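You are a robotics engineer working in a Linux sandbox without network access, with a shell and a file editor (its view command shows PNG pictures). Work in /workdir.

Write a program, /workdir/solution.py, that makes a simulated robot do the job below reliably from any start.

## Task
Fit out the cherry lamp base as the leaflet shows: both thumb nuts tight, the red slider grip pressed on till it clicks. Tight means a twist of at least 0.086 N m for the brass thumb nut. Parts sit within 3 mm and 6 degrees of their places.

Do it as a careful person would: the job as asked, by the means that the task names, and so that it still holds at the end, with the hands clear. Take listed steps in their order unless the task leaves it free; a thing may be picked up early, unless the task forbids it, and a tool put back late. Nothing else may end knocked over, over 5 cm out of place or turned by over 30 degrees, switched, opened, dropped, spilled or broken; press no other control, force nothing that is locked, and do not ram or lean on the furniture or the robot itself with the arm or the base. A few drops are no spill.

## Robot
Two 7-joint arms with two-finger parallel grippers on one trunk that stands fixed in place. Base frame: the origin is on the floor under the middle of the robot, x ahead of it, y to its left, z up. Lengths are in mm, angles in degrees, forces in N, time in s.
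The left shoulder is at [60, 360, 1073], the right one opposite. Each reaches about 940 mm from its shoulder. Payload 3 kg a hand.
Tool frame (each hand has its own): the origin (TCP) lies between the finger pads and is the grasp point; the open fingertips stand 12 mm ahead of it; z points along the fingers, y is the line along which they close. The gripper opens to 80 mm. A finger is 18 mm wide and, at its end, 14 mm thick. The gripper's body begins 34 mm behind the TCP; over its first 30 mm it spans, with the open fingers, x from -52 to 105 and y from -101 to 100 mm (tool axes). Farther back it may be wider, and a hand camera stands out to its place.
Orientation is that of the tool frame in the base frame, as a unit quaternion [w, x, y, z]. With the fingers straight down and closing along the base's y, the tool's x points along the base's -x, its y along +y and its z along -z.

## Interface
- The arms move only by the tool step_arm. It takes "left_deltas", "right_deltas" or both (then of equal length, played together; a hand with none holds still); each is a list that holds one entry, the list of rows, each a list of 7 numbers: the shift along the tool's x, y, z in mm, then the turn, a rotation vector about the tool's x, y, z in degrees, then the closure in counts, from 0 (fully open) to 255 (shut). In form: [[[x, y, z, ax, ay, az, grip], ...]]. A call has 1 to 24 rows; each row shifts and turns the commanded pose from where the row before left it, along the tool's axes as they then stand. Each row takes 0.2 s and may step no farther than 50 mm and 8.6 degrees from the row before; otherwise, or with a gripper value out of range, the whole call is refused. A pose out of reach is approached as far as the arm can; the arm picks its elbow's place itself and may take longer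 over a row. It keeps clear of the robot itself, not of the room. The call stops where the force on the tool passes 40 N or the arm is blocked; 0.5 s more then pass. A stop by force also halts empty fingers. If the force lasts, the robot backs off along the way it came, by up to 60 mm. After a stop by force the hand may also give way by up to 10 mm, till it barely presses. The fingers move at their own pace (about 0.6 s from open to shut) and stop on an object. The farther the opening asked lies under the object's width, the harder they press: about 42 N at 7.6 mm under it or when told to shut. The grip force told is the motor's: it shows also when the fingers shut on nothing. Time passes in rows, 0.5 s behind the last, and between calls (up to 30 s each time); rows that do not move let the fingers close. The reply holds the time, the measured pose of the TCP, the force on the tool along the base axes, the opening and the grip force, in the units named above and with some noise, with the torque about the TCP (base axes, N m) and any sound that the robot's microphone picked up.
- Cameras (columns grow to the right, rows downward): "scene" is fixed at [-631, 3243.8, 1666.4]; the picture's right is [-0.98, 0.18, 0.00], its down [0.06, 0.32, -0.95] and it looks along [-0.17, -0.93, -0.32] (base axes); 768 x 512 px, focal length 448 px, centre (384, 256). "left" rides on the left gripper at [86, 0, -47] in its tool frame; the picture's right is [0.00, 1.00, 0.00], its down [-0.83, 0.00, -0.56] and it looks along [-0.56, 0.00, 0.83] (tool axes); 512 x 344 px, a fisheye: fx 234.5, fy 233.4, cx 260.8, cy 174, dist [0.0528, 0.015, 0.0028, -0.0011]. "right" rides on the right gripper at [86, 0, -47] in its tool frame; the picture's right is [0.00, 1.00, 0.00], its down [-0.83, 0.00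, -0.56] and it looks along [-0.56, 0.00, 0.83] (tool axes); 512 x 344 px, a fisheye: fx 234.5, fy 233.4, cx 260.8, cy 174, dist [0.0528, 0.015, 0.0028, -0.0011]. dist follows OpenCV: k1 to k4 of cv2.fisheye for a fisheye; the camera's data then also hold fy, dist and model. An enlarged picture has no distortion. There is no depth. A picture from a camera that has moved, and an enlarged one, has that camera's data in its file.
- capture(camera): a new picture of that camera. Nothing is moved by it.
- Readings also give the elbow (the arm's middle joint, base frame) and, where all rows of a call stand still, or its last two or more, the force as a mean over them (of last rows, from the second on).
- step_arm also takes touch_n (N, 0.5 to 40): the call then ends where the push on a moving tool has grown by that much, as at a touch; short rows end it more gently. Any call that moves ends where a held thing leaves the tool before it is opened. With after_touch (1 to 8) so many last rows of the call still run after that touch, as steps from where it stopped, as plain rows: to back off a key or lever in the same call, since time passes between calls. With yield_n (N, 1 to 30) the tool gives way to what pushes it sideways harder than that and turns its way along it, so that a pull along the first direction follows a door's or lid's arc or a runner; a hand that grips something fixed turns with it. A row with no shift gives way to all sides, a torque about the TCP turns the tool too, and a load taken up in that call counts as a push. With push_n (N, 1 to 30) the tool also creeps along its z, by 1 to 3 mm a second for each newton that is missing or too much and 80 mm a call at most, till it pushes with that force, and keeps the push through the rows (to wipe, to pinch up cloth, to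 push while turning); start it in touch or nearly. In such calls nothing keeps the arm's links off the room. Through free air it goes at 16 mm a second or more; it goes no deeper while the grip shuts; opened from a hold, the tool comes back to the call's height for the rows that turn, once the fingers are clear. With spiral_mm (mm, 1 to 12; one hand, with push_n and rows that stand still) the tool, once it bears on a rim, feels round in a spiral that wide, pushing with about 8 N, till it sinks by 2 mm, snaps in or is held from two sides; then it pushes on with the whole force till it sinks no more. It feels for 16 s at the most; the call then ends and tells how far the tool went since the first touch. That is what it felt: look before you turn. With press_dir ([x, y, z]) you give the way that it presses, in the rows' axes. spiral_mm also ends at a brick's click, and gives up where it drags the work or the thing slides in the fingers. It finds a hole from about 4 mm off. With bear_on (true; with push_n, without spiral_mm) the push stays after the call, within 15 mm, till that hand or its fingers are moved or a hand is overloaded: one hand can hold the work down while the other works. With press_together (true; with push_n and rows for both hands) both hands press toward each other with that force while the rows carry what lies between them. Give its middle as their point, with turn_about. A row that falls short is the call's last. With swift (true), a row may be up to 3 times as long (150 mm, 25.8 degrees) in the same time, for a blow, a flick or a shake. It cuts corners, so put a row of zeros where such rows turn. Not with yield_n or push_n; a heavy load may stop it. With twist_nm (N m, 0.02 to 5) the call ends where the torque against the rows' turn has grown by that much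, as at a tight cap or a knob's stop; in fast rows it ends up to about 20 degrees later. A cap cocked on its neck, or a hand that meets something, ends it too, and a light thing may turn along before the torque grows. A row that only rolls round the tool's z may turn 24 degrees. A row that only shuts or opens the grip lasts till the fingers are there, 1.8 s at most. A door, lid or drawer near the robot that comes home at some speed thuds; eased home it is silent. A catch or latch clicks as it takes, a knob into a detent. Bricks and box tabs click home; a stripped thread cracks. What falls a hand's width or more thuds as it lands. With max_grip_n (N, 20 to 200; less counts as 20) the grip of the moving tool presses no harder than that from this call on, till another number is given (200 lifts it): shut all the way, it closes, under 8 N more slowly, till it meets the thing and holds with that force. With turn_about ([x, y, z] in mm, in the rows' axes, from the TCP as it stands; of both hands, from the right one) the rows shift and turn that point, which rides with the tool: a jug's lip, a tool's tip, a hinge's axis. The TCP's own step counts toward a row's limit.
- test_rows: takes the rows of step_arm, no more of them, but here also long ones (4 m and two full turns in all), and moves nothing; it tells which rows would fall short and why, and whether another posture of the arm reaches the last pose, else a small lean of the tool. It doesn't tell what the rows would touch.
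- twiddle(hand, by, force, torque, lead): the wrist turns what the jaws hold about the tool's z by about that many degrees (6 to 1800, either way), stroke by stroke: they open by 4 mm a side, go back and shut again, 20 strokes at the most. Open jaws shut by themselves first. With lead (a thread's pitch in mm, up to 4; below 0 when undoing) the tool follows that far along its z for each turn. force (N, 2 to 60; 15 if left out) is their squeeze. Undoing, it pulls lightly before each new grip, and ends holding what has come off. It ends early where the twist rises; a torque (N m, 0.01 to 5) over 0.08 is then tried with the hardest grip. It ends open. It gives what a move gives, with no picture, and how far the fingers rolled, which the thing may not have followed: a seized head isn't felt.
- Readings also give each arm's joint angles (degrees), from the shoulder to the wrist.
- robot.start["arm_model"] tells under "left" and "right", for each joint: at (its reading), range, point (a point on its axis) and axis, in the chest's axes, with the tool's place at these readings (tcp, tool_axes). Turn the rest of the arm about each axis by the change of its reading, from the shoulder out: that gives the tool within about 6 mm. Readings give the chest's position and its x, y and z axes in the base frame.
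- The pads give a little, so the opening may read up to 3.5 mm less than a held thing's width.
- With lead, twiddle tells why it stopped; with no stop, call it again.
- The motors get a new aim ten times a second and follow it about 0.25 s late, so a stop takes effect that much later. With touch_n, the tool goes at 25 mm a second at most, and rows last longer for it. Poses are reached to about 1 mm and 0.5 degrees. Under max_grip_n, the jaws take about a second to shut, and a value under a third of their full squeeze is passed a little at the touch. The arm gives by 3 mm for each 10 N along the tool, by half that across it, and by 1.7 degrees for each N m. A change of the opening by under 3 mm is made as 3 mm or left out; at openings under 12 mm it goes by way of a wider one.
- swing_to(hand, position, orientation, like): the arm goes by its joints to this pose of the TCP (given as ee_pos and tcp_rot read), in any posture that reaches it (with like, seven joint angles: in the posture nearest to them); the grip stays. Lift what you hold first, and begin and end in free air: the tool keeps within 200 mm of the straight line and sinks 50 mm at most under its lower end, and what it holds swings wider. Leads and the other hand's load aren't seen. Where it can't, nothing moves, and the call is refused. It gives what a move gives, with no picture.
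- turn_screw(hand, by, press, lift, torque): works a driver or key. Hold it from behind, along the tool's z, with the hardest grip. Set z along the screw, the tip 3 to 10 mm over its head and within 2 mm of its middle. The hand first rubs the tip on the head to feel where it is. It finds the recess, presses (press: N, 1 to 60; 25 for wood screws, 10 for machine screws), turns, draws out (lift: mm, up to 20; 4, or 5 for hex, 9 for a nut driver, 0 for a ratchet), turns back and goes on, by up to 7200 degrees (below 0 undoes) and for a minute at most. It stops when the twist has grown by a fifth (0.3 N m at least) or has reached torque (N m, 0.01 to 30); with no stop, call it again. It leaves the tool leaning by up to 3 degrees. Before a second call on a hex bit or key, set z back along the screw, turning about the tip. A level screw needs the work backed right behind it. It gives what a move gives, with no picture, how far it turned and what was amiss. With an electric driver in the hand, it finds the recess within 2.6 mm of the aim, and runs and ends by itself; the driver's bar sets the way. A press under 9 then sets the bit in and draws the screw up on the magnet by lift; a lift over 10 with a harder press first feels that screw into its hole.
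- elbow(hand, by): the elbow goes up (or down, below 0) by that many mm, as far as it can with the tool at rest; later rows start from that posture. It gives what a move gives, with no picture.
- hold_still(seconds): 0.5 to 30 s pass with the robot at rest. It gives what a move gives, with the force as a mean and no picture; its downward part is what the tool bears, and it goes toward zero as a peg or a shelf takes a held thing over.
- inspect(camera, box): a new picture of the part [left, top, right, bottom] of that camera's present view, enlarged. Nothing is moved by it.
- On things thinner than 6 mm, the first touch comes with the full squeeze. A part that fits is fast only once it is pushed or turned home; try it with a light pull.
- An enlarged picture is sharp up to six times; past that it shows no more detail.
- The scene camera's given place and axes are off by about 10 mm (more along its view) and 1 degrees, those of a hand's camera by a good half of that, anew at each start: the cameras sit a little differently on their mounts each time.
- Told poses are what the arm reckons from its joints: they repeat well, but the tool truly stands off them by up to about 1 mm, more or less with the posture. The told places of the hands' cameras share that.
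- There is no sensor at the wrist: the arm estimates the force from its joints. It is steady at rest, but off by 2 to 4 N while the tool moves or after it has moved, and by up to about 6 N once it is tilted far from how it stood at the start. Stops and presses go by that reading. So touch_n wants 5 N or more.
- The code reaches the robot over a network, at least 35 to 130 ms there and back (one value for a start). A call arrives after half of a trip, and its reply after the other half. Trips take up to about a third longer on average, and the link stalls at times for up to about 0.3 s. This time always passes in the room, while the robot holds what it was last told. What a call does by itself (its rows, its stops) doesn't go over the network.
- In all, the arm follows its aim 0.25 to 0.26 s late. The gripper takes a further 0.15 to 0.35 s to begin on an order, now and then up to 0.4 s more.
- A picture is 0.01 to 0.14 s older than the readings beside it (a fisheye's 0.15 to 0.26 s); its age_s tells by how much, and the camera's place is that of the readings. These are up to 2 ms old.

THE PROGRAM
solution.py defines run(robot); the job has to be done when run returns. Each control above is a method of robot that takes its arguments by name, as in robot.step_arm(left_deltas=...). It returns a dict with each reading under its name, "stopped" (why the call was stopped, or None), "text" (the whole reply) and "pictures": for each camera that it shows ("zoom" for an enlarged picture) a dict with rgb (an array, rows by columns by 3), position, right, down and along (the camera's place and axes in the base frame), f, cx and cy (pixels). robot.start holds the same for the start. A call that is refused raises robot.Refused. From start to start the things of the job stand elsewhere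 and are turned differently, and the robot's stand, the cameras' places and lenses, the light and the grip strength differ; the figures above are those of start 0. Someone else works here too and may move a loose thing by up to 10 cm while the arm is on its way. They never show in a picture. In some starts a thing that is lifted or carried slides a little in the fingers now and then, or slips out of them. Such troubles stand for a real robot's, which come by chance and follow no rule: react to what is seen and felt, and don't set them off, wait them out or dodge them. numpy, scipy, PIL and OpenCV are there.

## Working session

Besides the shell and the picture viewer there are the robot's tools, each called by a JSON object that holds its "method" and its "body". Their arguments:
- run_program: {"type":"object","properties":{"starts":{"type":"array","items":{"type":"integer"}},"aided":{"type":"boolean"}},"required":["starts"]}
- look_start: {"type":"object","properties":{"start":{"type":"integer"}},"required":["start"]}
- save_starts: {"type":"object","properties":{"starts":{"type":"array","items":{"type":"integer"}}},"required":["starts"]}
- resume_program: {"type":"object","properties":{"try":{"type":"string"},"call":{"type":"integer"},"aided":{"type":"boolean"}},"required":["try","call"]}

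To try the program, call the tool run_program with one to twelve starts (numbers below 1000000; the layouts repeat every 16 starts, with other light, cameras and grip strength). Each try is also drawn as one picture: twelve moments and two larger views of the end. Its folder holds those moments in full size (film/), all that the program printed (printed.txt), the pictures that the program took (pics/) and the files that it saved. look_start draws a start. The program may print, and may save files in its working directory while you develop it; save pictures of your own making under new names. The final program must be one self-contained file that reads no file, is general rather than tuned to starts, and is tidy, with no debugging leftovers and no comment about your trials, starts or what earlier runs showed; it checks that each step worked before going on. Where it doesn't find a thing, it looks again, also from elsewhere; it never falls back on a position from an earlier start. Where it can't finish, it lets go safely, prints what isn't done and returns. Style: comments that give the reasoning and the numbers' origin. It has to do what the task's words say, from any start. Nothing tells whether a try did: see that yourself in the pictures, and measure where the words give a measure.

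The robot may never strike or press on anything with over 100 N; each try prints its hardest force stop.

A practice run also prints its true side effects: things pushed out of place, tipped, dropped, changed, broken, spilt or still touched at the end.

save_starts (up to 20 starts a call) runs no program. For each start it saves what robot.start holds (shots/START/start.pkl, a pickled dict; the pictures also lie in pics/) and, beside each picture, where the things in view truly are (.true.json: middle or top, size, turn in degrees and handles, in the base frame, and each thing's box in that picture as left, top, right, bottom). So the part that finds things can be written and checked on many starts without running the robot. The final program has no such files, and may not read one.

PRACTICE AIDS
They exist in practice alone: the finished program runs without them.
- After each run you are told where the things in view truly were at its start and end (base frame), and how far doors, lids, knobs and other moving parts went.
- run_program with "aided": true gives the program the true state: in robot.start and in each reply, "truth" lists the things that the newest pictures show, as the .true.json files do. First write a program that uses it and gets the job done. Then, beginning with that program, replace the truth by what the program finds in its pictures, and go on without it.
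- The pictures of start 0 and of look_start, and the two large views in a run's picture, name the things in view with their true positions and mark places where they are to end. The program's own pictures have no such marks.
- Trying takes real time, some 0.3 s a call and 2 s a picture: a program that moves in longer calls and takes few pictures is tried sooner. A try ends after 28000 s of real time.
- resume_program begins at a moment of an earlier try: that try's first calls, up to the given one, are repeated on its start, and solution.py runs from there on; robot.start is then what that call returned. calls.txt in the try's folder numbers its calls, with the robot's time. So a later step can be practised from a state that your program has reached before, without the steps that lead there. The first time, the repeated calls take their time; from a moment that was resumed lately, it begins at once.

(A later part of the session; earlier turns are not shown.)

```bash
cd /workdir/dev; cat p1_shapes.py p2_vision.py
```

```text
"""Fit out the cherry lamp base in the leaflet's order.

Liner into the pocket, dimmer module on the studs, insert over the module, switch plate,
two thumb nuts, slider grip, dome on the post.

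Everything is found by laying wire models of the parts over the hand cameras' pictures:
sharp edges survive the arms' deep shadows and the colour casts, which brightness does not.
Lengths are in mm, angles in degrees, poses are 4 x 4 matrices in the base frame.
"""
from collections import namedtuple

import cv2
import numpy as np
from scipy import ndimage
from scipy.spatial import cKDTree
from scipy.spatial.transform import Rotation

inv = np.linalg.inv
norm = np.linalg.norm


class Trouble(Exception):
    """A step did not work; the text says what was seen or felt."""


# ------------------------------------------------------------------------------ poses

def turn(vector):
    return cv2.Rodrigues(np.radians(np.asarray(vector, float)))[0]


def turn_vector(matrix):
    return Rotation.from_matrix(matrix).as_rotvec(degrees=True)


def frame(place=(0, 0, 0), axes=np.eye(3)):
    pose = np.eye(4)
    pose[:3, :3], pose[:3, 3] = axes, place
    return pose


def flat(x, y, z, yaw=0.0):
    return frame((x, y, z), turn((0, 0, yaw)))


def nudge(six):
    """The pose given by a shift and a rotation vector."""
    return frame(six[:3], turn(six[3:]))


def apply(pose, points):
    return np.asarray(points, float) @ pose[:3, :3].T + pose[:3, 3]


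def raised(pose, by):
    return frame((0, 0, by)) @ pose


def yaw_of(pose):
    return np.degrees(np.arctan2(pose[1, 0] - pose[0, 1], pose[0, 0] + pose[1, 1]))


def tilt_of(pose):
    return np.degrees(np.arccos(np.clip(pose[2, 2], -1, 1)))


def wrap(angle, period=360.0):
    return (angle + period / 2) % period - period / 2


def hand_down(place, yaw=0.0, lean=0.0):
    """Fingers down, the camera looking toward `yaw`, the fingers swung that way by `lean`."""
    return frame(place, turn((0, 0, yaw)) @ turn((0, -lean, 0)) @ np.diag([-1.0, 1, -1]))


# ------------------------------------------------------------------------------ wire models

class Shape:
    """Short pieces of edge, five points each, and the solids that can hide them."""

    ALONG = np.linspace(0.15, 0.85, 5)

    def __init__(self):
        self.pieces, self.boxes, self.cylinders = [], [], []

    def line(self, start, end, step=6.0):
        start, end = np.array(start, float), np.array(end, float)
        count = max(1, round(norm(end - start) / step))
        share = (np.arange(count)[:, None] + self.ALONG) / count
        self.pieces += list(start + share[..., None] * (end - start))

    def outline(self, hx, hy, z, step=6.0):
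        corners = [(-hx, -hy, z), (hx, -hy, z), (hx, hy, z), (-hx, hy, z)]
        for i in range(4):
            self.line(corners[i - 1], corners[i], step)

    def uprights(self, hx, hy, low, high, step=6.0):
        for x in (-hx, hx):
            for y in (-hy, hy):
                self.line((x, y, low), (x, y, high), step)

    def ring(self, radius, z, count, x=0.0, y=0.0):
        angle = (np.arange(count)[:, None] + self.ALONG) / count * 2 * np.pi
        self.pieces += list(np.stack(
            [x + radius * np.cos(angle), y + radius * np.sin(angle), z + 0 * angle], -1))

    def solid(self, low, high):
        self.boxes.append(np.sort([low, high], axis=0).astype(float))

    def block(self, hx, hy, low, high, step=6.0):
        self.outline(hx, hy, low, step)
        self.outline(hx, hy, high, step)
        self.uprights(hx, hy, low, high, step)
        self.solid((-hx, -hy, low), (hx, hy, high))

    def walls(self, hx, hy, inner_x, inner_y, low, high):
        for side in (-1, 1):
            self.solid((side * inner_x, -hy, low), (side * hx, hy, high))
            self.solid((-hx, side * inner_y, low), (hx, side * hy, high))

    def cylinder(self, radius, low, high, side_pieces, x=0.0, y=0.0):
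        self.cylinders.append((x, y, radius, low, high, side_pieces))

    def add(self, other, place):
        self.pieces += [piece + place for piece in other.pieces]
        self.boxes += [box + place for box in other.boxes]
        for x, y, radius, low, high, count in other.cylinders:
            self.cylinder(radius, low + place[2], high + place[2], count, x + place[0], y + place[1])

    def edges(self, eye):
        """All pieces, with the cylinders' flanks as they appear from `eye`."""
        pieces = list(self.pieces)
        for x, y, radius, low, high, count in self.cylinders:
            toward = np.arctan2(eye[1] - y, eye[0] - x)
            aside = np.arccos(min(radius / np.hypot(eye[0] - x, eye[1] - y), 1))
            z = low + (high - low) * (np.arange(count)[:, None] + self.ALONG) / max(count, 1)
            for angle in (toward - aside, toward + aside):
                pieces += list(np.stack([x + radius * np.cos(angle) + 0 * z,
                                         y + radius * np.sin(angle) + 0 * z, z], -1))
        return np.array(pieces)

    def hides(self, points, eye, grow=-0.35):
        """Which points a solid screens from `eye`; shrunk a little, it spares its own edges."""
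        ray = eye - points
        ray = np.where(abs(ray) < 1e-6, 1e-6, ray)
        hidden = np.zeros(points.shape[:-1], bool)
        for low, high in self.boxes:
            a, b = (low - grow - points) / ray, (high + grow - points) / ray
            hidden |= np.minimum(a, b).max(-1).clip(0) < np.maximum(a, b).min(-1).clip(None, 1)
        for x, y, radius, low, high, _ in self.cylinders:
            off = points[..., :2] - (x, y)
            square, mixed = (ray[..., :2] ** 2).sum(-1), (off * ray[..., :2]).sum(-1)
            root = np.sqrt((mixed ** 2 - square * ((off ** 2).sum(-1) - (radius + grow) ** 2)).clip(0))
            a, b = (low - grow - points[..., 2]) / ray[..., 2], (high + grow - points[..., 2]) / ray[..., 2]
            enter = np.maximum((-mixed - root) / square, np.minimum(a, b)).clip(0)
            hidden |= enter < np.minimum((root - mixed) / square, np.maximum(a, b)).clip(None, 1)
        return hidden

    def tops(self, step=5.0):
        """Points on the upper faces of the solids, for keeping the hand clear of them."""
        points = []
        for low, high in self.boxes:
            xs, ys = (np.linspace(low[i], high[i], int((high[i] - low[i]) / step) + 2) for i in (0, 1))
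            points += [(x, y, high[2]) for x in xs for y in ys]
        for x, y, radius, _, high, _ in self.cylinders:
            points += [(x + r * np.cos(a), y + r * np.sin(a), high)
                       for r in (radius / 2, radius) for a in np.arange(0, 2 * np.pi, min(step / r, 1))]
        return np.array(points)


# The sizes below are those of the kit, measured by triangulation to about 0.2 mm.
# A part's origin is the middle of its underside.
BENCH_Z = 740.3
MAT_HALF = (190.0, 292.5)
BENCH_FRONT, BENCH_END = -210.0, -337.5     # from the mat's middle; a wall abuts that end
BASE_HEIGHT = 45.3
STUD_X, STUD_TOP = 46.1, 12.0
POST_Y, POST_TOP = 76.1, 44.4
PLATE_STEPS = ((63.9, 39.6, 1.9), (60.6, 36.5, 3.8), (57.2, 33.3, 5.7), (53.9, 30.1, 7.5))
PLATE_REST = 11.8                           # the plate waits on a block of this height


def bench_shape():
    """The grey mat and the bench's corner; x points away from the bench's front."""
    shape = Shape()
    shape.outline(*MAT_HALF, 0, 25)
    shape.line((BENCH_FRONT, BENCH_END, 0), (BENCH_FRONT, 400, 0), 25)
    shape.line((BENCH_FRONT, BENCH_END, 0), (250, BENCH_END, 0), 25)
    return shape


def base_shape():
    """Origin in the middle of the pocket's mouth, x along the studs, y toward the post."""
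    shape = Shape()
    pocket_x, pocket_y, front, back = 34.25, 22.2, -53.8, 106.1
    profile = ((85, 0), (100, -6), (120, -19), (139.7, -37))
    shape.outline(pocket_x, pocket_y, -29.5)
    shape.uprights(pocket_x, pocket_y, -29.5, 0)
    for side in (-1, 1):
        shape.line((-pocket_x, side * pocket_y, 0), (pocket_x, side * pocket_y, 0))
        shape.line((side * 56.4, -12, 0), (side * 56.4, 12, 0))
        for other in (-1, 1):
            shape.line((side * pocket_x, other * 12, 0), (side * pocket_x, other * pocket_y, 0))
            shape.line((side * pocket_x, other * 12, 0), (side * 56.4, other * 12, 0))
        shape.cylinder(2.05, -1.5, STUD_TOP, 3, side * STUD_X)
        shape.ring(1.75, STUD_TOP, 6, side * STUD_X)
        shape.line((side * 139.7, front, -37), (side * 139.7, back, -37), 16)
        shape.solid((side * pocket_x, front, -BASE_HEIGHT), (side * 92, back, -1.5))
        for x, z in profile[1:]:
            shape.solid((side * 85, front, -BASE_HEIGHT), (side * x, back, z))
    for y, pocket_side in ((front, -pocket_y), (back, pocket_y)):
        shape.line((-82, y, 0), (82, y, 0), 10)
        shape.line((-139, y, -BASE_HEIGHT), (139, y, -BASE_HEIGHT), 20)
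        shape.solid((-85, y, -BASE_HEIGHT), (85, pocket_side, 0))
    shape.cylinder(4.9, 0, POST_TOP, 6, 0, POST_Y)
    shape.ring(4.4, POST_TOP, 10, 0, POST_Y)
    shape.ring(4.9, 0, 10, 0, POST_Y)
    return shape


def liner_shape():
    shape = Shape()
    for hx, hy, z in ((33.5, 21.3, 0), (33.5, 21.3, 26.5), (30.5, 18.6, 26.5), (30.5, 18.6, 2.0)):
        shape.outline(hx, hy, z)
    shape.uprights(33.4, 21.2, 0, 26.5)
    shape.walls(33.5, 21.3, 30.5, 18.6, 0, 26.5)
    shape.solid((-33.5, -21.3, 0), (33.5, 21.3, 2))
    return shape


def module_shape():
    shape = Shape()
    shape.block(28.1, 16.1, 0, 19.5)            # housing
    shape.block(28.0, 12.06, 21.8, 30.8)        # head
    shape.block(1.9, 4.0, 30.8, 39.4, 4)        # slider stem
    shape.outline(14.1, 1.3, 30.8)              # its track
    shape.outline(55.0, 10.8, 21.8)             # yoke
    shape.solid((-55, -10.8, 20.3), (55, 10.8, 21.8))
    for side in (-1, 1):
        shape.ring(2.87, 21.8, 8, side * STUD_X)
    return shape


def stem_shape():
    """What shows of the slider's stem through the insert, in the lamp base's frame."""
    shape = Shape()
    shape.outline(1.9, 4.0, 17.6, 2)
    shape.uprights(1.9, 4.0, 11, 17.6, 2)
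    shape.solid((-1.9, -4.0, 9), (1.9, 4.0, 17.6))
    return shape


def insert_shape():
    shape = Shape()
    shape.block(33.4, 17.2, 0, 9.9)
    shape.outline(14.0, 4.8, 9.9, 4)
    return shape


def plate_shape():
    shape = Shape()
    for hx, hy, z in PLATE_STEPS:
        shape.outline(hx, hy, z, 8)
        shape.walls(hx, hy, 34.2, 18.05, 0, z)
    shape.outline(34.2, 18.05, 7.5, 4)
    shape.outline(34.2, 18.05, 0)
    for side in (-1, 1):
        shape.ring(2.84, 7.5, 10, side * STUD_X)
    return shape


def nut_shape():
    shape = Shape()
    shape.cylinder(7.9, 0, 10.7, 3)
    for radius, z, count in ((7.8, 0, 14), (7.25, 10.7, 14), (2.33, 10.7, 10)):
        shape.ring(radius, z, count)
    return shape


def grip_shape():
    shape = Shape()
    shape.block(5.95, 13.35, 0, 12.7, 4)
    return shape


def dome_shape():
    shape = Shape()
    shape.cylinder(23.6, 0, 22.5, 4)
    for radius, z in ((19, 29), (13, 33.5), (8.1, 37)):
        shape.cylinder(radius, 22.5, z, 0)
    for radius, z, count in ((23.6, 0, 24), (23.95, 22.5, 24), (8.1, 34.7, 10), (8.1, 37, 14), (5.76, 37, 14)):
        shape.ring(radius, z, count)
    return shape


def finger_shape(opening):
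    """Both fingers in the tool frame, with the edges that face the hand's camera."""
    shape = Shape()
    for side in (-1, 1):
        def at(x, outward, z):
            return x, side * (opening / 2 + outward), z
        shape.line(at(9, 9.4, -6), at(9, 9.4, 8), 3)            # black pad against grey finger
        shape.line(at(9, 14.2, -6), at(9, 14.2, 8), 3)          # finger's back
        shape.line(at(9, 2, 8.75), at(9, 13, 8.75), 3)          # tip
        shape.line(at(-9, 1, -5.95), at(-9, 8, -5.95), 2.5)     # pad's far upper edge
        shape.line(at(-9, 0.33, -5.5), at(-9, 0.33, -0.5), 2.5)
        shape.solid(at(-9, 0, -6), at(9, 14.2, 9.5))
        shape.solid(at(-10, 7, -16), at(10, 21, -6))
        shape.solid(at(-11, 12, -36), at(11, 27, -16))
    return shape


class Body:
    """A wire model at a pose."""

    def __init__(self, shape, pose=None):
        self.shape, self.pose = shape, pose

    def hides(self, points, eye, grow=-0.35):
        back = inv(self.pose)
        return self.shape.hides(apply(back, points), apply(back, eye), grow)

    def edges(self, eye):
        return self.shape.edges(apply(inv(self.pose), eye))

    def tops(self, step=1.4):
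        return apply(self.pose, self.shape.tops(step))

    def outline(self, margin):
        """Points of its edges, moved outward by `margin`."""
        points = apply(self.pose, np.array(self.shape.pieces)[:, 2])
        return np.concatenate([points + step for step in margin * np.r_[np.eye(3)[:2], -np.eye(3)[:2]]])


class Pivoted:
    """A body whose pose is that of another frame, in which the wire model stands at `inner`."""

    def __init__(self, shape, pose, inner):
        self.shape, self.pose, self.inner = shape, pose, inner

    def hides(self, points, eye, grow=-0.35):
        return Body(self.shape, self.pose @ self.inner).hides(points, eye, grow)

    def edges(self, eye):
        return apply(self.inner, Body(self.shape, self.pose @ self.inner).edges(eye))


# ------------------------------------------------------------------------------ pictures

BINS = 12       # edge directions that the coarse searches tell apart


class View:
    """A picture of a hand's camera. Its pose follows the arm's latest calibration."""

    def __init__(self, picture, arm, opening):
        self.data, self.arm, self.rgb = picture, arm, picture["rgb"]
        u, _, vt = np.linalg.svd(np.column_stack([picture[k] for k in ("right", "down", "along")]))
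        self.told = frame(picture["position"], u @ vt)
        self.opening = opening
        # In the logarithm an edge is as strong in shadow as in light; 12 damps the darkest grain.
        self.log = cv2.GaussianBlur(np.log(self.rgb.astype(np.float32) + 12), (0, 0), 0.8)

    @property
    def pose(self):
        return self.told @ self.arm.camera_error

    @property
    def tool(self):
        return self.told @ inv(self.arm.camera_mount)

    def fingers(self):
        return Body(finger_shape(self.opening), self.tool)

    def pixels(self, seen):
        """Column and row of points given in the camera's frame."""
        x, y, z = seen[..., 0], seen[..., 1], seen[..., 2]
        data = self.data
        if "dist" in data:
            radius = np.hypot(x, y) + 1e-9
            angle = np.arctan2(radius, z)
            scale = angle * np.polyval([*data["dist"][::-1], 1], angle ** 2) / radius
        else:
            scale = 1 / np.maximum(z, 1e-3)
        return np.stack([data["f"] * scale * x + data["cx"],
                         data.get("fy", data["f"]) * scale * y + data["cy"]], -1) - 0.5

    def project(self, points):
        return self.pixels(apply(inv(self.pose), points))

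    def inside(self, pixels, border=3):
        size = np.array(self.rgb.shape[1::-1])
< truncated lines 393-414 >
        normal = np.c_[-along[:, 1], along[:, 0]]
        steps = np.arange(-max(reach, 10) - 2, max(reach, 10) + 3)
        profile = self.sample(self.log, pieces[:, :, None] + steps[:, None] * normal[:, None, None]).mean(1)
        slope = norm(profile[:, 2:] - profile[:, :-2], axis=-1) / 2
        before, here, after = slope[:, :-2], slope[:, 1:-1], slope[:, 2:]
        offset = steps[2:-2] + 0.5 * (before - after) / np.minimum(before - 2 * here + after, -1e-9)
        # An edge counts once it stands out of the grain around it, and no more for being harsh.
        grain = np.maximum(3.5 * np.percentile(slope, 35, axis=1, keepdims=True), 0.01)
        peak = (here >= before) & (here > after) & (abs(steps[2:-2]) <= reach)
        return normal, np.where(peak, offset, 0), peak * here ** 2 / (here ** 2 + grain ** 2)


def edge_field(log, floor=0.02):
    """Sharp edges as vectors of doubled angle, about 1 long; soft shadows give next to nothing."""
    fine = log - cv2.GaussianBlur(log, (0, 0), 3)
    gx, gy = (cv2.Sobel(fine, cv2.CV_32F, *order, scale=1 / 8) for order in ((1, 0), (0, 1)))
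    xx, yy, xy = (cv2.GaussianBlur(cv2.transform(p, np.ones((1, 3))), (0, 0), 0.7)
                  for p in (gx * gx, gy * gy, gx * gy))
    total = xx + yy
    level = total + floor ** 2 + 0.7 * cv2.GaussianBlur(total, (0, 0), 2.5)
    return np.dstack([xx - yy, 2 * xy]) / level[..., None] * 1.4


def direction_maps(field):
    angles = np.arange(BINS) * 2 * np.pi / BINS
    return [field[..., 0] * np.float32(np.cos(a)) + field[..., 1] * np.float32(np.sin(a)) for a in angles]


def direction_bin(along):
    return np.round((np.arctan2(along[..., 1], along[..., 0]) / np.pi + 0.5) * BINS).astype(int) % BINS


class Fit:
    """Moves one unknown pose, or a few, till the wire models lie on the pictures' edges.

    `free` pairs each body to be fitted with the spread of its pose (x, y, z and three turns,
    in its own axes). `others` only hide edges. With `camera`, the spread of the camera's
    error, that is fitted too, and the fingers in `finger_views` serve as a known target.
    """

    def __init__(self, views, free, others=(), camera=None, finger_views=()):
        self.views, self.finger_views = list(views), list(finger_views)
        self.bodies = [body for body, _ in free]
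        self.screens = self.bodies + list(others)
        self.arm = None if camera is None else (self.views + self.finger_views)[0].arm
        self.origins = [body.pose for body in self.bodies] + ([self.arm.camera_error] if self.arm else [])
        self.spread = np.array([spread for _, spread in free] + ([camera] if self.arm else []), float)
        self.state = np.zeros(self.spread.shape)      # in spreads, from the origins
        self.support = np.zeros(len(self.bodies) + 1)

    def put(self, state):
        self.state = state
        poses = [origin @ nudge(six) for origin, six in zip(self.origins, state * self.spread)]
        for body, pose in zip(self.bodies, poses):
            body.pose = pose
        if self.arm:
            self.arm.camera_error = poses[-1]

    def visible(self):
        """Yields view, body's number (-1 for the fingers), body and its pieces that show."""
        for view in self.views:
            for number, body in enumerate(self.bodies):
                pieces = body.edges(view.pose[:3, 3])
                pieces = pieces[view.sees(apply(body.pose, pieces[:, ::2]), self.screens).all(1)]
                if len(pieces):
                    yield view, number, body, pieces
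        for view in self.finger_views:
            body = view.fingers()
            pieces = np.array(body.shape.pieces)
            pieces = pieces[view.inside(view.project(apply(body.pose, pieces))).all(1)]
            if len(pieces):
                yield view, -1, body, pieces

    def linear(self, view, number, body, points):
        """The points in the camera's frame, and how they move with each unknown."""
        to_camera = inv(view.pose) @ body.pose
        seen = apply(to_camera, points)
        rates = np.zeros((*self.spread.shape, *seen.shape))

        def twists(p):
            return np.array([np.broadcast_to(e, p.shape) for e in np.eye(3)]
                            + [np.radians(np.cross(e, p)) for e in np.eye(3)])
        if number >= 0:
            rates[number] = twists(points) @ to_camera[:3, :3].T
        if self.arm:
            rates[-1] = -twists(seen)
        return seen, (rates * self.spread[..., None, None]).reshape(-1, *seen.shape)

    def step(self, reach):
        """One round: look `reach` pixels across each piece, then narrow in on the edges found."""
        rates, offsets, weights, owners = [], [], [], []
        for view, number, body, pieces in self.visible():
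            normal, offset, weight = view.crossings(view.project(apply(body.pose, pieces)), reach)
            seen, moves = self.linear(view, number, body, pieces[:, 2])
            rates.append(((view.pixels(seen + 0.01 * moves) - view.pixels(seen)) * normal).sum(-1).T * 100)
            offsets.append(offset)
            weights.append(weight)
            owners += [number] * len(pieces)
        if not rates:
            self.support[:] = 0
            return
        rate, offset, weight = (np.concatenate(a) for a in (rates, offsets, weights))
        rows, change = np.arange(len(rate)), np.zeros(rate.shape[1])
        for width in np.geomspace(max(reach / 2.5, 1.3), max(reach / 6, 1.0), 6):
            likely = weight * np.exp(-0.5 * ((offset - (rate @ change)[:, None]) / width) ** 2)
            best = likely.argmax(1)
            # Neighbouring pieces share their errors, so each counts as good to two widths only.
            trust = likely[rows, best] / (2 * width) ** 2
            change = np.linalg.solve(rate.T @ (trust[:, None] * rate) + np.eye(len(change)),
                                     rate.T @ (trust * offset[rows, best]) - self.state.ravel())
        self.put(self.state + change.reshape(self.state.shape))
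        for number in range(-1, len(self.bodies)):
            mine = likely[rows, best][np.equal(owners, number)]
            self.support[number] = mine.sum() / (len(mine) + 2)

    def refine(self, reach=8):
        """Returns the share of the first body's edges (else the fingers') that the pictures bear out."""
        while reach > 4:
            self.step(int(reach))
            reach *= 0.6
        self.step(4)
        self.step(3)
        return self.support[0]

    def search(self, draws=3000, keep=5):
        """Like refine, for a first guess that may be off by more than the gaps between edges."""
        random = np.random.default_rng(0)
        start = self.state
        trials = random.normal(size=(draws, self.state.size)) * random.uniform(0.2, 1.2, (draws, 1))
        looks, widest = [], 0
        for view, number, body, pieces in self.visible():
            seen, moves = self.linear(view, number, body, pieces[:, 2])
            ends = view.project(apply(body.pose, pieces[:, ::4]))
            wander = norm(np.median(norm(view.pixels(seen + moves) - view.pixels(seen), axis=-1), axis=1))
            shrink = max(1.0, wander / 10)      # the search runs where a spread is 10 pixels at most
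            small = cv2.resize(view.log, None, fx=1 / shrink, fy=1 / shrink, interpolation=cv2.INTER_AREA)
            maps = np.array([cv2.GaussianBlur(cv2.dilate(m, np.ones((3, 3))), (0, 0), 1)
                             for m in direction_maps(edge_field(small))])
            looks.append((view, seen, moves, direction_bin(ends[:, 1] - ends[:, 0]), maps, shrink))
            widest = max(widest, shrink)

        def score(trials):
            total = -0.1 * (trials ** 2).sum(1)
            for view, seen, moves, bins, maps, shrink in looks:
                cells = ((view.pixels(seen + np.tensordot(trials, moves, 1)) + 0.5) / shrink).astype(int)
                total += maps[bins, cells[..., 1].clip(0, maps.shape[1] - 1),
                              cells[..., 0].clip(0, maps.shape[2] - 1)].sum(1)
            return total
        leaders = trials[np.argsort(-score(trials))[:keep * 4]]
        for size in (0.3, 0.2, 0.1, 0.05):
            near = leaders[:, None] + size * random.normal(size=(len(leaders), 60, leaders.shape[1]))
            near[:, 0] = leaders
            scores = score(near.reshape(-1, leaders.shape[1])).reshape(len(leaders), -1)
            leaders = near[np.arange(len(leaders)), scores.argmax(1)]
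        results = []
        for trial in [0 * leaders[0], *leaders[np.argsort(-scores.max(1))[:keep]]]:
            self.put(start + trial.reshape(start.shape))
            support = self.refine(max(6, 2.5 * widest))
            results.append((support - 0.003 * (self.state ** 2).sum(), self.state))
        self.put(max(results, key=lambda result: result[0])[1])
        return self.refine(4)


class Plan:
    """A level grid on which pictures are laid at any height, as if seen from straight above."""

    COARSE = 8      # the projection is worked out for every eighth cell and interpolated

    def __init__(self, pose, x_range, y_range, cell):
        self.cell = cell
        self.pose = pose @ frame((x_range[0], y_range[0], 0))
        self.size = tuple(int((b - a) / cell / self.COARSE + 1) * self.COARSE for a, b in (x_range, y_range))
        self.cache = {}

    def place(self, column, row, z):
        return apply(self.pose, np.stack(np.broadcast_arrays(column * self.cell, row * self.cell, z), -1))

    def lay(self, view, z, screens=()):
        """The picture's logarithm on the grid at height z, and where it is valid."""
        column, row = np.meshgrid(*(np.arange(0, n, self.COARSE) + (self.COARSE - 1) / 2 for n in self.size))
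        points = self.place(column, row, z)
        pixels = view.project(points)
        valid = view.inside(pixels, 8) & ~view.fingers().hides(points, view.pose[:3, 3], 4)
        for body in screens:
            valid &= ~body.hides(points, view.pose[:3, 3])
        table = cv2.resize(pixels.clip(-999, 1999).astype(np.float32), self.size)
        return (cv2.remap(view.log, table, None, cv2.INTER_LINEAR, borderMode=cv2.BORDER_REPLICATE),
                cv2.resize(valid.astype(np.float32), self.size) > 0.9)

    def maps(self, views, z, screens):
        """Edges at height z, averaged over the views: those of other heights don't line up."""
        if z not in self.cache:
            total, count = np.zeros((*self.size[::-1], 2), np.float32), np.full(self.size[::-1], 0.3, np.float32)
            for view in views:
                image, valid = self.lay(view, z, screens)
                if valid.any():
                    x, y, w, h = cv2.boundingRect(valid.astype(np.uint8))
                    part = np.s_[y:y + h, x:x + w]
                    total[part] += edge_field(image[part]) * valid[part][..., None]
                    count += valid
            self.cache[z] = cv2.GaussianBlur(total / count[..., None], (0, 0), 0.8)
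        return direction_maps(self.cache[z])

    def matches(self, views, shape, z, yaws, count, screens=()):
        """The likeliest poses of a shape that stands level with its origin at height z."""
        pieces = np.array(shape.pieces)
        pieces = pieces[(np.ptp(pieces[..., 2], axis=1) < 0.1)
                        & ~shape.hides(pieces[:, 2], np.array([0, 0, 1e4]))]
        levels = np.round((pieces[:, 2, 2] + z) / 2).astype(int) * 2
        pad = int(norm(pieces[:, 2, :2], axis=1).max() / self.cell) + 2
        maps = {level: [cv2.copyMakeBorder(m, *[pad] * 4, cv2.BORDER_CONSTANT)
                        for m in self.maps(views, level, screens)] for level in set(levels)}
        width, height = self.size
        best, best_yaw = np.full((height, width), -1, np.float32), np.zeros((height, width), np.float32)
        for yaw in yaws:
            turned = pieces @ turn((0, 0, yaw)).T
            cells = np.round(turned[:, 2, :2] / self.cell).astype(int) + pad
            score = np.zeros_like(best)
            for (x, y), way, level in zip(cells, direction_bin(turned[:, -1] - turned[:, 0]), levels):
                score += maps[level][way][y:y + height, x:x + width]
            best_yaw[score > best] = yaw
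            best = np.maximum(best, score)
        found = []
        for _ in range(count):
            row, column = np.unravel_index(best.argmax(), best.shape)
            pose = self.pose @ flat(column * self.cell, row * self.cell, z, best_yaw[row, column])
            found.append((float(best[row, column]) / len(pieces), pose))
            cv2.circle(best, (int(column), int(row)), max(4, pad // 3), -1, -1)
        return found



def stereo(first, second):
    """Points on the things that two pictures, taken a step apart, both show."""
    focal, width, height = 260.0, 720, 420
    step = second.pose[:3, 3] - first.pose[:3, 3]
    across = step / norm(step)
    down = np.cross(first.pose[:3, 2], across)
    down /= norm(down)
    axes = np.column_stack([across, down, np.cross(across, down)])
    column, row = np.meshgrid(np.arange(width) - width / 2, np.arange(height) - height / 2)
    rays = np.dstack([column / focal, row / focal, 1 + 0 * row]) @ axes.T
    images, valid = [], []
    for view in (first, second):
        eye = view.pose[:3, 3]
        far = eye + 500 * cv2.resize(rays, None, fx=1 / 4, fy=1 / 4)
        pixels = view.project(far)
        fine = view.log - cv2.GaussianBlur(view.log, (0, 0), 4)     # drops the arm's moving shadow
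        fine += 1.5 * (fine - fine.mean(2, keepdims=True))          # some things differ in hue only
        image = cv2.remap(fine, cv2.resize(pixels.astype(np.float32), (width, height)), None, cv2.INTER_LINEAR)
        shows = view.inside(pixels, 6) & ~view.fingers().hides(far, eye, 5)
        valid.append(cv2.resize(shows.astype(np.float32), (width, height)) > 0.99)
        images.append((128 + 100 * np.tanh(image * valid[-1][..., None] / 0.15)).astype(np.uint8))
    matcher = cv2.StereoSGBM_create(minDisparity=16, numDisparities=96, blockSize=5, P1=600, P2=3600,
                                    disp12MaxDiff=1, preFilterCap=40, uniquenessRatio=15,
                                    speckleWindowSize=30, speckleRange=1, mode=cv2.STEREO_SGBM_MODE_HH)
    shift = matcher.compute(*images).astype(np.float32) / 16
    # Only where both pictures show the same edge across the step is the depth really measured.
    table = np.dstack([column + width / 2 - shift, row + height / 2]).astype(np.float32)
    a, b = (cv2.Sobel(image, cv2.CV_32F, 1, 0) for image in images)
    b = cv2.remap(b, table, None, cv2.INTER_LINEAR)
    ab, aa, bb = (cv2.GaussianBlur(p.sum(2), (0, 0), 1.5) for p in (a * b, a * a, b * b))
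    good = (shift > 17) & valid[0] & (2 * ab > 0.8 * (aa + bb + 2 * np.median(aa[valid[0]])))
    good &= cv2.remap(valid[1].astype(np.uint8), table, None, cv2.INTER_NEAREST) > 0
    return first.pose[:3, 3] + rays[good] * (focal * norm(step) / shift[good, None])
```

```bash
cd /workdir/dev; sed -n 30,75p p2_vision.py; cat p3_arm.py p4_room.py
```

```text
        """Column and row of points given in the camera's frame."""
        x, y, z = seen[..., 0], seen[..., 1], seen[..., 2]
        data = self.data
        if "dist" in data:
            radius = np.hypot(x, y) + 1e-9
            angle = np.arctan2(radius, z)
            scale = angle * np.polyval([*data["dist"][::-1], 1], angle ** 2) / radius
        else:
            scale = 1 / np.maximum(z, 1e-3)
        return np.stack([data["f"] * scale * x + data["cx"],
                         data.get("fy", data["f"]) * scale * y + data["cy"]], -1) - 0.5

    def project(self, points):
        return self.pixels(apply(inv(self.pose), points))

    def inside(self, pixels, border=3):
        size = np.array(self.rgb.shape[1::-1])
        return ((pixels > border) & (pixels < size - 1 - border)).all(-1)

    def sees(self, points, bodies):
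        eye = self.pose[:3, 3]
        seen = self.inside(self.project(points)) & ~self.fingers().hides(points, eye, 0.7)
        for body in bodies:
            seen &= ~body.hides(points, eye)
        return seen

    def sample(self, image, pixels):
        table = pixels.reshape(-1, pixels.shape[-2], 2).astype(np.float32)
        values = cv2.remap(image, table, None, cv2.INTER_LINEAR, borderMode=cv2.BORDER_REPLICATE)
        return values.reshape(*pixels.shape[:-1], -1)

    def colours(self, points, bodies):
        points = points[self.sees(points, bodies)]
        return self.sample(self.log, self.project(points)[None])[0] if len(points) else np.zeros((0, 3))

    def crossings(self, pieces, reach):
        """For each piece (in pixels): its normal, and the offset and weight of the edges across it."""
        along = pieces[:, -1] - pieces[:, 0]
        along /= norm(along, axis=1, keepdims=True) + 1e-9
        normal = np.c_[-along[:, 1], along[:, 0]]
        steps = np.arange(-max(reach, 10) - 2, max(reach, 10) + 3)
        profile = self.sample(self.log, pieces[:, :, None] + steps[:, None] * normal[:, None, None]).mean(1)
        slope = norm(profile[:, 2:] - profile[:, :-2], axis=-1) / 2
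        before, here, after = slope[:, :-2], slope[:, 1:-1], slope[:, 2:]
        offset = steps[2:-2] + 0.5 * (before - after) / np.minimum(before - 2 * here + after, -1e-9)
        # An edge counts once it stands out of the grain around it, and no more for being harsh.

# ------------------------------------------------------------------------------ arms

class Chain:
    """An arm's joints as robot.start tells them, worked for many postures at once."""

    def __init__(self, model, chest):
        self.zero, self.range = np.array(model["at"]), np.array(model["range"], float)
        self.points = apply(chest, model["point"])
        self.axes = np.array(model["axis"]) @ chest[:3, :3].T
        self.axes /= norm(self.axes, axis=1, keepdims=True)
        self.tool = chest @ frame(model["tcp"], Rotation.from_matrix(np.transpose(model["tool_axes"])).as_matrix())
        self.shoulder = self.points[0]

    def forward(self, joints):
        """Tool poses, and a point on each joint's axis and that axis."""
        pose = np.tile(np.eye(4), (len(joints), 1, 1))
        points, axes = [], []
        for i, (point, axis) in enumerate(zip(self.points, self.axes)):
            points.append(pose[:, :3, :3] @ point + pose[:, :3, 3])
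            axes.append(pose[:, :3, :3] @ axis)
            angle = np.radians(joints[:, i] - self.zero[i])[:, None, None]
            cross = np.cross(np.eye(3), axis)
            link = np.tile(np.eye(4), (len(joints), 1, 1))
            link[:, :3, :3] += np.sin(angle) * cross + (1 - np.cos(angle)) * cross @ cross
            link[:, :3, 3] = point - link[:, :3, :3] @ point
            pose = pose @ link
        return pose @ self.tool, np.stack(points, 1), np.stack(axes, 1)

    def solve(self, goals):
        """Postures for the tool poses with the elbow straight up, and which of them are sound."""
        goals = np.asarray(goals)
        out = goals[:, :3, 3] - self.shoulder
        joints = np.tile([0.0, 30, 0, 95, 0, 55, 0], (len(goals), 1))
        joints[:, 0] = np.degrees(np.arctan2(out[:, 1], out[:, 0])) * np.sign(self.axes[0, 2])
        pose, _, axes = self.forward(joints)
        sine = (np.cross(pose[:, :3, 1], goals[:, :3, 1]) * axes[:, 6]).sum(1)
        joints[:, 6] = np.degrees(np.arctan2(sine, (pose[:, :3, 1] * goals[:, :3, 1]).sum(1)))
        for _ in range(25):
            pose, points, axes = self.forward(joints)
            spin = Rotation.from_matrix(goals[:, :3, :3] @ pose[:, :3, :3].transpose(0, 2, 1)).as_rotvec()
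            error = np.c_[(goals - pose)[:, :3, 3] / 300, spin]
            rate = np.concatenate([np.cross(axes, pose[:, None, :3, 3] - points) / 300, axes], 2)
            rate[:, 2] = 0      # the third joint, which swings the elbow aside, stays put
            change = np.linalg.solve(rate @ rate.transpose(0, 2, 1) + 1e-4 * np.eye(7), rate @ error[..., None])
            change = np.degrees(change[..., 0])
            joints += change / np.maximum(1, abs(change).max(1, keepdims=True) / 20)
            joints[:, 3] = joints[:, 3].clip(32, None)      # the arm is at full stretch at 27
        middle = self.range[6].mean()
        joints[:, 6] = wrap(joints[:, 6] - middle) + middle
        within = ((joints > self.range[:, 0] + 6) & (joints < self.range[:, 1] - 6)).all(1)
        return joints, within & (norm(error, axis=1) < 0.002)

    def balls(self, joints):
        """Centres and radii of balls that hold the elbow, the forearm and the wrist."""
        pose, points, axes = self.forward(joints)
        centres = [points[:, 3] - 72 * axes[:, 3], points[:, 3] + 72 * axes[:, 3],
                   (points[:, 3] + points[:, 5]) / 2, points[:, 5], points[:, 5] + 72 * axes[:, 5],
                   pose[:, :3, 3] - 230 * pose[:, :3, 2]]
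        return np.stack(centres, 1), np.array([58, 58, 80, 66, 58, 60])


def box_points(low, high, step):
    """Points on the faces of a box."""
    axes = [np.linspace(a, b, int(abs(b - a) / step) + 2) for a, b in zip(low, high)]
    grid = np.stack(np.meshgrid(*axes, indexing="ij"), -1)
    inner = np.zeros(grid.shape[:3], bool)
    inner[1:-1, 1:-1, 1:-1] = True
    return grid[~inner]


# The hand in its tool frame: the data sheet's outline, split up as the other hand's camera shows it.
HAND = np.concatenate([box_points(*box) for box in (
    ((-20, -101, -50), (20, 101, -34), 7),          # body, lower part
    ((-26, -101, -100), (26, 101, -50), 10),        # body, upper part
    ((-52, -17, -80), (-26, 17, -43), 7),           # box on its side
    ((26, -7, -100), (80, 7, -72), 10),             # camera's bracket
    ((-40, -92, -152), (40, 102, -100), 16),        # the wrist's button grip and cable
    ((-42, -42, -230), (42, 42, -152), 20))]
    + [apply(frame((90.5, 0, -67), turn((0, -34, 0))), box_points((-13, -16, -12), (13, 16, 12), 6))])     # camera


def finger_points(opening):
    half = opening / 2
    slant = box_points((-10, 0, -22), (10, 14.2, -7), 5)
    slant[:, 1] += half - 0.8 * (slant[:, 2] + 7)
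    one = np.r_[box_points((-9, half, -7), (9, half + 14.2, 12), 4), slant,
                box_points((-11, half + 7, -34), (11, half + 27, -22), 6)]
    return np.r_[one, one * (1, -1, 1)]


class Arm:
    """One arm: its moves, its fingers and its camera."""

    def __init__(self, link, name):
        self.link, self.name = link, name
        start = link.last
        chest = frame(start["chest position"], np.transpose(start["chest axes"]))
        self.chain = Chain(start["arm_model"][name], chest)
        self.aim = self.pose        # the commanded pose, from which rows count
        self.closure = 0
        self.gripped = 0.0          # the opening at which the fingers took hold
        self.held, self.load = None, np.zeros((0, 3))
        self.camera_error = np.eye(4)
        self.camera_mount, self.mount_count = np.eye(4), 0
        self.first_view = self.finger_view = self.view(start["pictures"][name])

    def reading(self, what):
        return self.link.last[f"{self.name}_{what}"]

    @property
    def pose(self):
        w, x, y, z = self.reading("tcp_rot")
        return frame(self.reading("ee_pos"), Rotation.from_quat([x, y, z, w]).as_matrix())

    @property
    def joints(self):
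        return np.array(self.reading("joint angles"), float)

    @property
    def opening(self):
        return float(self.reading("grip_width"))

    def hold(self, part, pose):
        """Notes the pose and the points, in the tool frame, of what the hand holds."""
        self.held = pose
        self.load = np.zeros((0, 3)) if part is None else Body(part.shape, pose).outline(0)[::4]

    def view(self, picture):
        """Wraps a picture. The told mount is averaged, as the told turn has only three digits."""
        view = View(picture, self, self.opening)
        off = inv(self.pose @ self.camera_mount) @ view.told
        self.mount_count += 1
        self.camera_mount = self.camera_mount @ nudge(np.r_[off[:3, 3], turn_vector(off[:3, :3])] / self.mount_count)
        return view

    def capture(self):
        self.link.settle()
        return self.view(self.link.call("capture", camera=self.name)["pictures"][self.name])

    def zoom(self, box):
        self.link.settle()
        return self.view(self.link.call("inspect", camera=self.name, box=[int(v) for v in box])["pictures"]["zoom"])

    def zoom_on(self, points, least=84, most=260):
        """An enlarged picture that holds the points; under 84 pixels there is no more detail."""
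        pixels = self.first_view.pixels(apply(inv(self.pose @ self.camera_mount @ self.camera_error), points))
        size = np.clip(np.ptp(pixels, axis=0).max() + 16, least, most)
        middle = np.clip((pixels.min(0) + pixels.max(0)) / 2, size / 2,
                         np.array(self.first_view.rgb.shape[1::-1]) - size / 2)
        return self.zoom([*(middle - size / 2), *(middle + size / 2)])

    def rows(self, rows, **options):
        """Plays rows of six numbers; returns why they were stopped, or None."""
        rows = [[*map(float, row), self.closure] for row in rows]
        reply = self.link.call("step_arm", **{f"{self.name}_deltas": [rows]}, **options)
        for row in rows:
            self.aim = self.aim @ nudge(row[:6])
        if reply["stopped"]:
            self.aim = self.pose
        return reply["stopped"]

    def line(self, goal, stride=25.0, **options):
        """Moves straight to a pose in rows of `stride` mm; returns why it stopped short, or None."""
        way = inv(self.aim) @ goal
        spin = turn_vector(way[:3, :3])
        count = int(max(norm(way[:3, 3]) / stride, norm(spin) / 6)) + 1
        rows = [[*(turn(spin * i / count).T @ way[:3, 3] / count), *(spin / count)] for i in range(count)]
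        for first in range(0, count, 24):
            stopped = self.rows(rows[first:first + 24], **options)
            if stopped:
                return stopped
        return None

    def open_to(self, width, **options):
        self.closure = int(np.clip(round(255 * (1 - width / 80)), 0, 255))
        self.rows([np.zeros(6)], **options)

    def swing(self, goal, joints):
        x, y, z, w = Rotation.from_matrix(goal[:3, :3]).as_quat()
        reply = self.link.call("swing_to", hand=self.name, position=goal[:3, 3].tolist(),
                               orientation=[float(v) for v in (w, x, y, z)], like=joints.tolist())
        self.aim = self.pose if reply["stopped"] else goal
        return reply["stopped"]

    def twiddle(self, by):
        """Screws on what is between the fingers; returns how far they rolled and why they stopped."""
        reply = self.link.call("twiddle", hand=self.name, by=by, lead=PITCH, torque=TIGHTEN)
        self.aim, self.closure = self.pose, int(255 * (1 - self.opening / 80))
        return reply["fingers rolled"], reply["stopped"]


class Link:
    """The robot, with its newest readings at hand."""

    def __init__(self, robot):
        self.robot, self.last = robot, robot.start
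        self.moved = self.clicked = False

    def call(self, tool, **arguments):
        reply = getattr(self.robot, tool)(**arguments)
        if "clock" in reply:
            self.last = reply
        self.clicked |= any(sound in str(reply.get("heard")) for sound in ("snap", "click"))
        self.moved = tool in ("step_arm", "swing_to", "twiddle")
        return reply

    def settle(self):
        """A move's last millimetres come late, and a picture is up to 0.26 s older than its pose."""
        if self.moved:
            self.call("hold_still", seconds=0.6)


# ------------------------------------------------------------------------------ the room

MARGINS = (1, 2, 3, 5, 8, 12)       # the steps in which clearance is told
HIGH = BENCH_Z + 165                # a TCP this high carries any part clear over the post


def leaning_board(points):
    """The largest steep plane among the points, as a leaflet on its stand is.

    Returns its pose (x along its foot, y up its face) and the x at which it stands, or None.
    """
    points = points[points[:, 2] > BENCH_Z + 50]
    if len(points) < 3000:
        return None
    random = np.random.default_rng(0)
    some = points[random.integers(len(points), size=3000)]
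    a, b, c = some[:1500].reshape(3, -1, 3)
    normals = np.cross(b - a, c - a)
    normals /= norm(normals, axis=1, keepdims=True) + 1e-9
    near = abs(some @ normals.T - (a * normals).sum(1)) < 6
    counts = near.sum(0) * (abs(normals[:, 2]) > 0.2) * (abs(normals[:, 2]) < 0.75)
    on = some[near[:, counts.argmax()]]
    if counts.max() * len(points) / len(some) < 2500 or np.ptp(np.percentile(on[:, 2], (5, 95))) < 70:
        return None
    for _ in range(3):
        middle = on.mean(0)
        normal = np.linalg.svd(on - middle, full_matrices=False)[2][2]
        on = points[abs((points - middle) @ normal) < 8]
    normal *= np.sign(normal[2])
    along = np.cross((0, 0, 1), normal) / norm(normal[:2])
    up = np.cross(normal, along)
    pose = frame(middle - up * (middle[2] - BENCH_Z) / up[2], np.column_stack([along, up, normal]))
    counts, bounds = np.histogram(apply(inv(pose), on)[:, 0], np.arange(-1000, 1001))
    stands = ndimage.binary_closing(ndimage.uniform_filter1d(counts, 5) >= 3, np.ones(80))
    return (pose, bounds[:-1][stands]) if stands.any() else None


class Room:
    """Where the arms may go: the bench with its wall, what stands on it, and the other arm."""

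    CELL, CORNER, SIZE = 2.0, (-400.0, -440.0), (460, 600)      # the height map, in the bench's frame

    def __init__(self, arms, bench):
        self.arms, self.bench = arms, bench
        self.clutter = np.zeros(self.SIZE, np.float32)      # heights of what is not part of the kit
        self.boards = np.zeros(self.SIZE, np.float32)       # heights of the leaflets
        self.heights, self.grown = self.clutter, []
        self.update([])

    def cells(self, points):
        """The map's cells under the points, and the points' heights over the bench."""
        local = apply(inv(self.bench.pose), points)
        cells = ((local[..., :2] - self.CORNER) / self.CELL).astype(int).clip(0, np.array(self.SIZE) - 1)
        return (cells[..., 0], cells[..., 1]), local[..., 2]

    def paint(self, heights, points):
        np.maximum.at(heights, *self.cells(points))
        return heights

    def spread(self, heights, by, operation=cv2.MORPH_DILATE):
        size = 2 * int(by / self.CELL + 0.5) + 1
        return cv2.morphologyEx(heights, operation, cv2.getStructuringElement(cv2.MORPH_ELLIPSE, (size, size)))

    def learn(self, clouds):
        """Takes in the points of several stereo pairs."""
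        clouds = [cloud[cloud[:, 2] > BENCH_Z + 18] for cloud in clouds]    # lower down, the noise rules
        self.boards = np.zeros(self.SIZE, np.float32)
        while True:
            board = leaning_board(np.concatenate(clouds))
            if board is None:
                break
            pose, stretches = board
            up = np.arange(0, 320, 1.2)
            for x in stretches:
                self.paint(self.boards, apply(pose, np.c_[x + 0 * up, up, 0 * up + 2]))
            clouds = [cloud[(abs(on[:, 2]) > 20) | (abs(on[:, :1] - stretches[::8]).min(1) > 15)]
                      for cloud in clouds for on in [apply(inv(pose), cloud)]]
        trees = [cKDTree(cloud) for cloud in clouds]
        self.clutter = np.zeros(self.SIZE, np.float32)
        for cloud in clouds:        # a point counts where another pair bears it out
            votes = sum(np.isfinite(tree.query(cloud, 4, distance_upper_bound=4)[0][:, -1]) for tree in trees)
            self.paint(self.clutter, cloud[votes >= 2] + (0, 0, 3))

    def footprint(self, body, margin):
        rows, columns = self.cells(body.tops(5))[0]
        mask = cv2.fillConvexPoly(np.zeros(self.SIZE, np.uint8), cv2.convexHull(np.c_[columns, rows].astype(np.int32)), 1)
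        return self.spread(mask, margin) > 0

    def forget(self, body):
        """Takes what stereo made of a known body, stray points included, out of the clutter."""
        self.clutter[self.footprint(body, 10)] = 0
        self.clutter[self.footprint(body, 24) & (self.clutter < min(body.tops()[:, 2].max() - BENCH_Z + 28, 52))] = 0

    def update(self, bodies):
        """Draws the map anew, with these bodies on it."""
        # Stereo sees edges only: the plain faces between them are filled in.
        self.heights = np.maximum(self.spread(self.clutter, 16, cv2.MORPH_CLOSE), self.boards)
        for body in bodies:
            self.paint(self.heights, body.tops())
        self.heights[:, :int((BENCH_END - self.CORNER[1]) / self.CELL)] = 2000
        self.grown = [self.spread(self.heights, margin) for margin in MARGINS]

    def clearance(self, poses, opening, load=()):
        """For each pose of a hand, the largest of the margins that it keeps; 0 if none."""
        fingers = finger_points(opening)
        points = np.r_[fingers, np.reshape(load, (-1, 3)), HAND]
        # The fingertips are meant to come down close over what the part rests on.
        share = np.r_[np.zeros(len(fingers)), np.ones(len(points) - len(fingers))]
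        kept = np.zeros(len(poses))
        for i, pose in enumerate(poses):
            cells, z = self.cells(apply(pose, points))
            for margin, grown in zip(MARGINS, self.grown):
                if (z < grown[cells] + share * margin).any():
                    break
                kept[i] = margin
        return kept

    def other(self, arm):
        return self.arms[self.arms[0] is arm]

    def wall_gap(self, arm, joints):
        centres, radii = arm.chain.balls(joints)
        return (apply(inv(self.bench.pose), centres)[..., 1] - BENCH_END - radii).min(1)

    def arm_gap(self, arm, joints):
        """For each posture, the least room between this arm and the other, hands included."""
        def balls(arm, joints):
            centres, radii = arm.chain.balls(joints)
            hand = arm.chain.forward(joints)[0] @ (0, 0, -70, 1)
            return np.concatenate([centres, hand[:, None, :3]], 1), np.r_[radii, 125]
        other = self.other(arm)
        (mine, radii), (others, _) = balls(arm, joints), balls(other, other.joints[None])
        return (norm(mine[:, :, None] - others[0], axis=-1) - radii[:, None] - radii).min((1, 2))

    def reaches(self, arm, poses):
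        joints, sound = arm.chain.solve(poses)
        return sound & (self.wall_gap(arm, joints) > 6)

    def travel(self, arm, goal):
        """Swings to a pose: straight, else over the top, else by way of the bench's front."""
        def high(pose):
            return raised(pose, max(HIGH - pose[2, 3], 0))

        def front(pose):
            place = apply(self.bench.pose, (-130, 0, 240))
            place[:2] += 0.15 * (arm.chain.shoulder - place)[:2]
            return frame(place, pose[:3, :3])
        start, best = arm.pose, None
        for route in ([goal], [high(start), goal], [high(goal), goal], [high(start), high(goal), goal],
                      [high(start), front(start), front(goal), high(goal), goal]):
            route = [b for a, b in zip([start] + route, route) if abs(a - b).max() > 1e-6]
            stops, sound = arm.chain.solve(route)
            if not sound.all():
                continue
            path = np.concatenate([np.linspace(a, b, int(abs(b - a).max() / 1.5) + 2)
                                   for a, b in zip([arm.joints, *stops], stops)])
            room = np.min([self.clearance(arm.chain.forward(path)[0], arm.opening, arm.load),
                           self.wall_gap(arm, path), self.arm_gap(arm, path) - 10], axis=0)
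            if best is None or room.min() > best[0]:
                best = room.min(), route, stops
            if room.min() >= min(MARGINS[-1], room[0], room[-1]) > 0:
                break
        else:
            if best is None or best[0] < min(2, room[0]):
                raise Trouble(f"the {arm.name} arm has no clear way to {goal[:3, 3].round()}")
        for pose, joints in zip(*best[1:]):
            stopped = arm.swing(pose, joints)
            if stopped:
                raise Trouble(f"the {arm.name} arm was stopped on its way: {stopped}")

    def park(self, arm):
        """Draws an arm back before its own shoulder, as far outward as the wall allows."""
        side = np.sign(arm.chain.shoulder[1])
        goals = [hand_down(arm.chain.shoulder * (1, 1, 0) + (330, side * out, 1080)) for out in (150, 75, 0, -75, -150)]
        joints, sound = arm.chain.solve(goals)
        hand_gap = apply(inv(self.bench.pose), np.array(goals)[:, :3, 3])[:, 1] - BENCH_END - 110
        gap = np.where(sound, np.minimum(self.wall_gap(arm, joints), hand_gap), -1e3)
        goal = goals[np.minimum(gap, 40).argmax()]
        if norm(goal[:3, 3] - arm.pose[:3, 3]) > 80:
            self.travel(arm, goal)
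```

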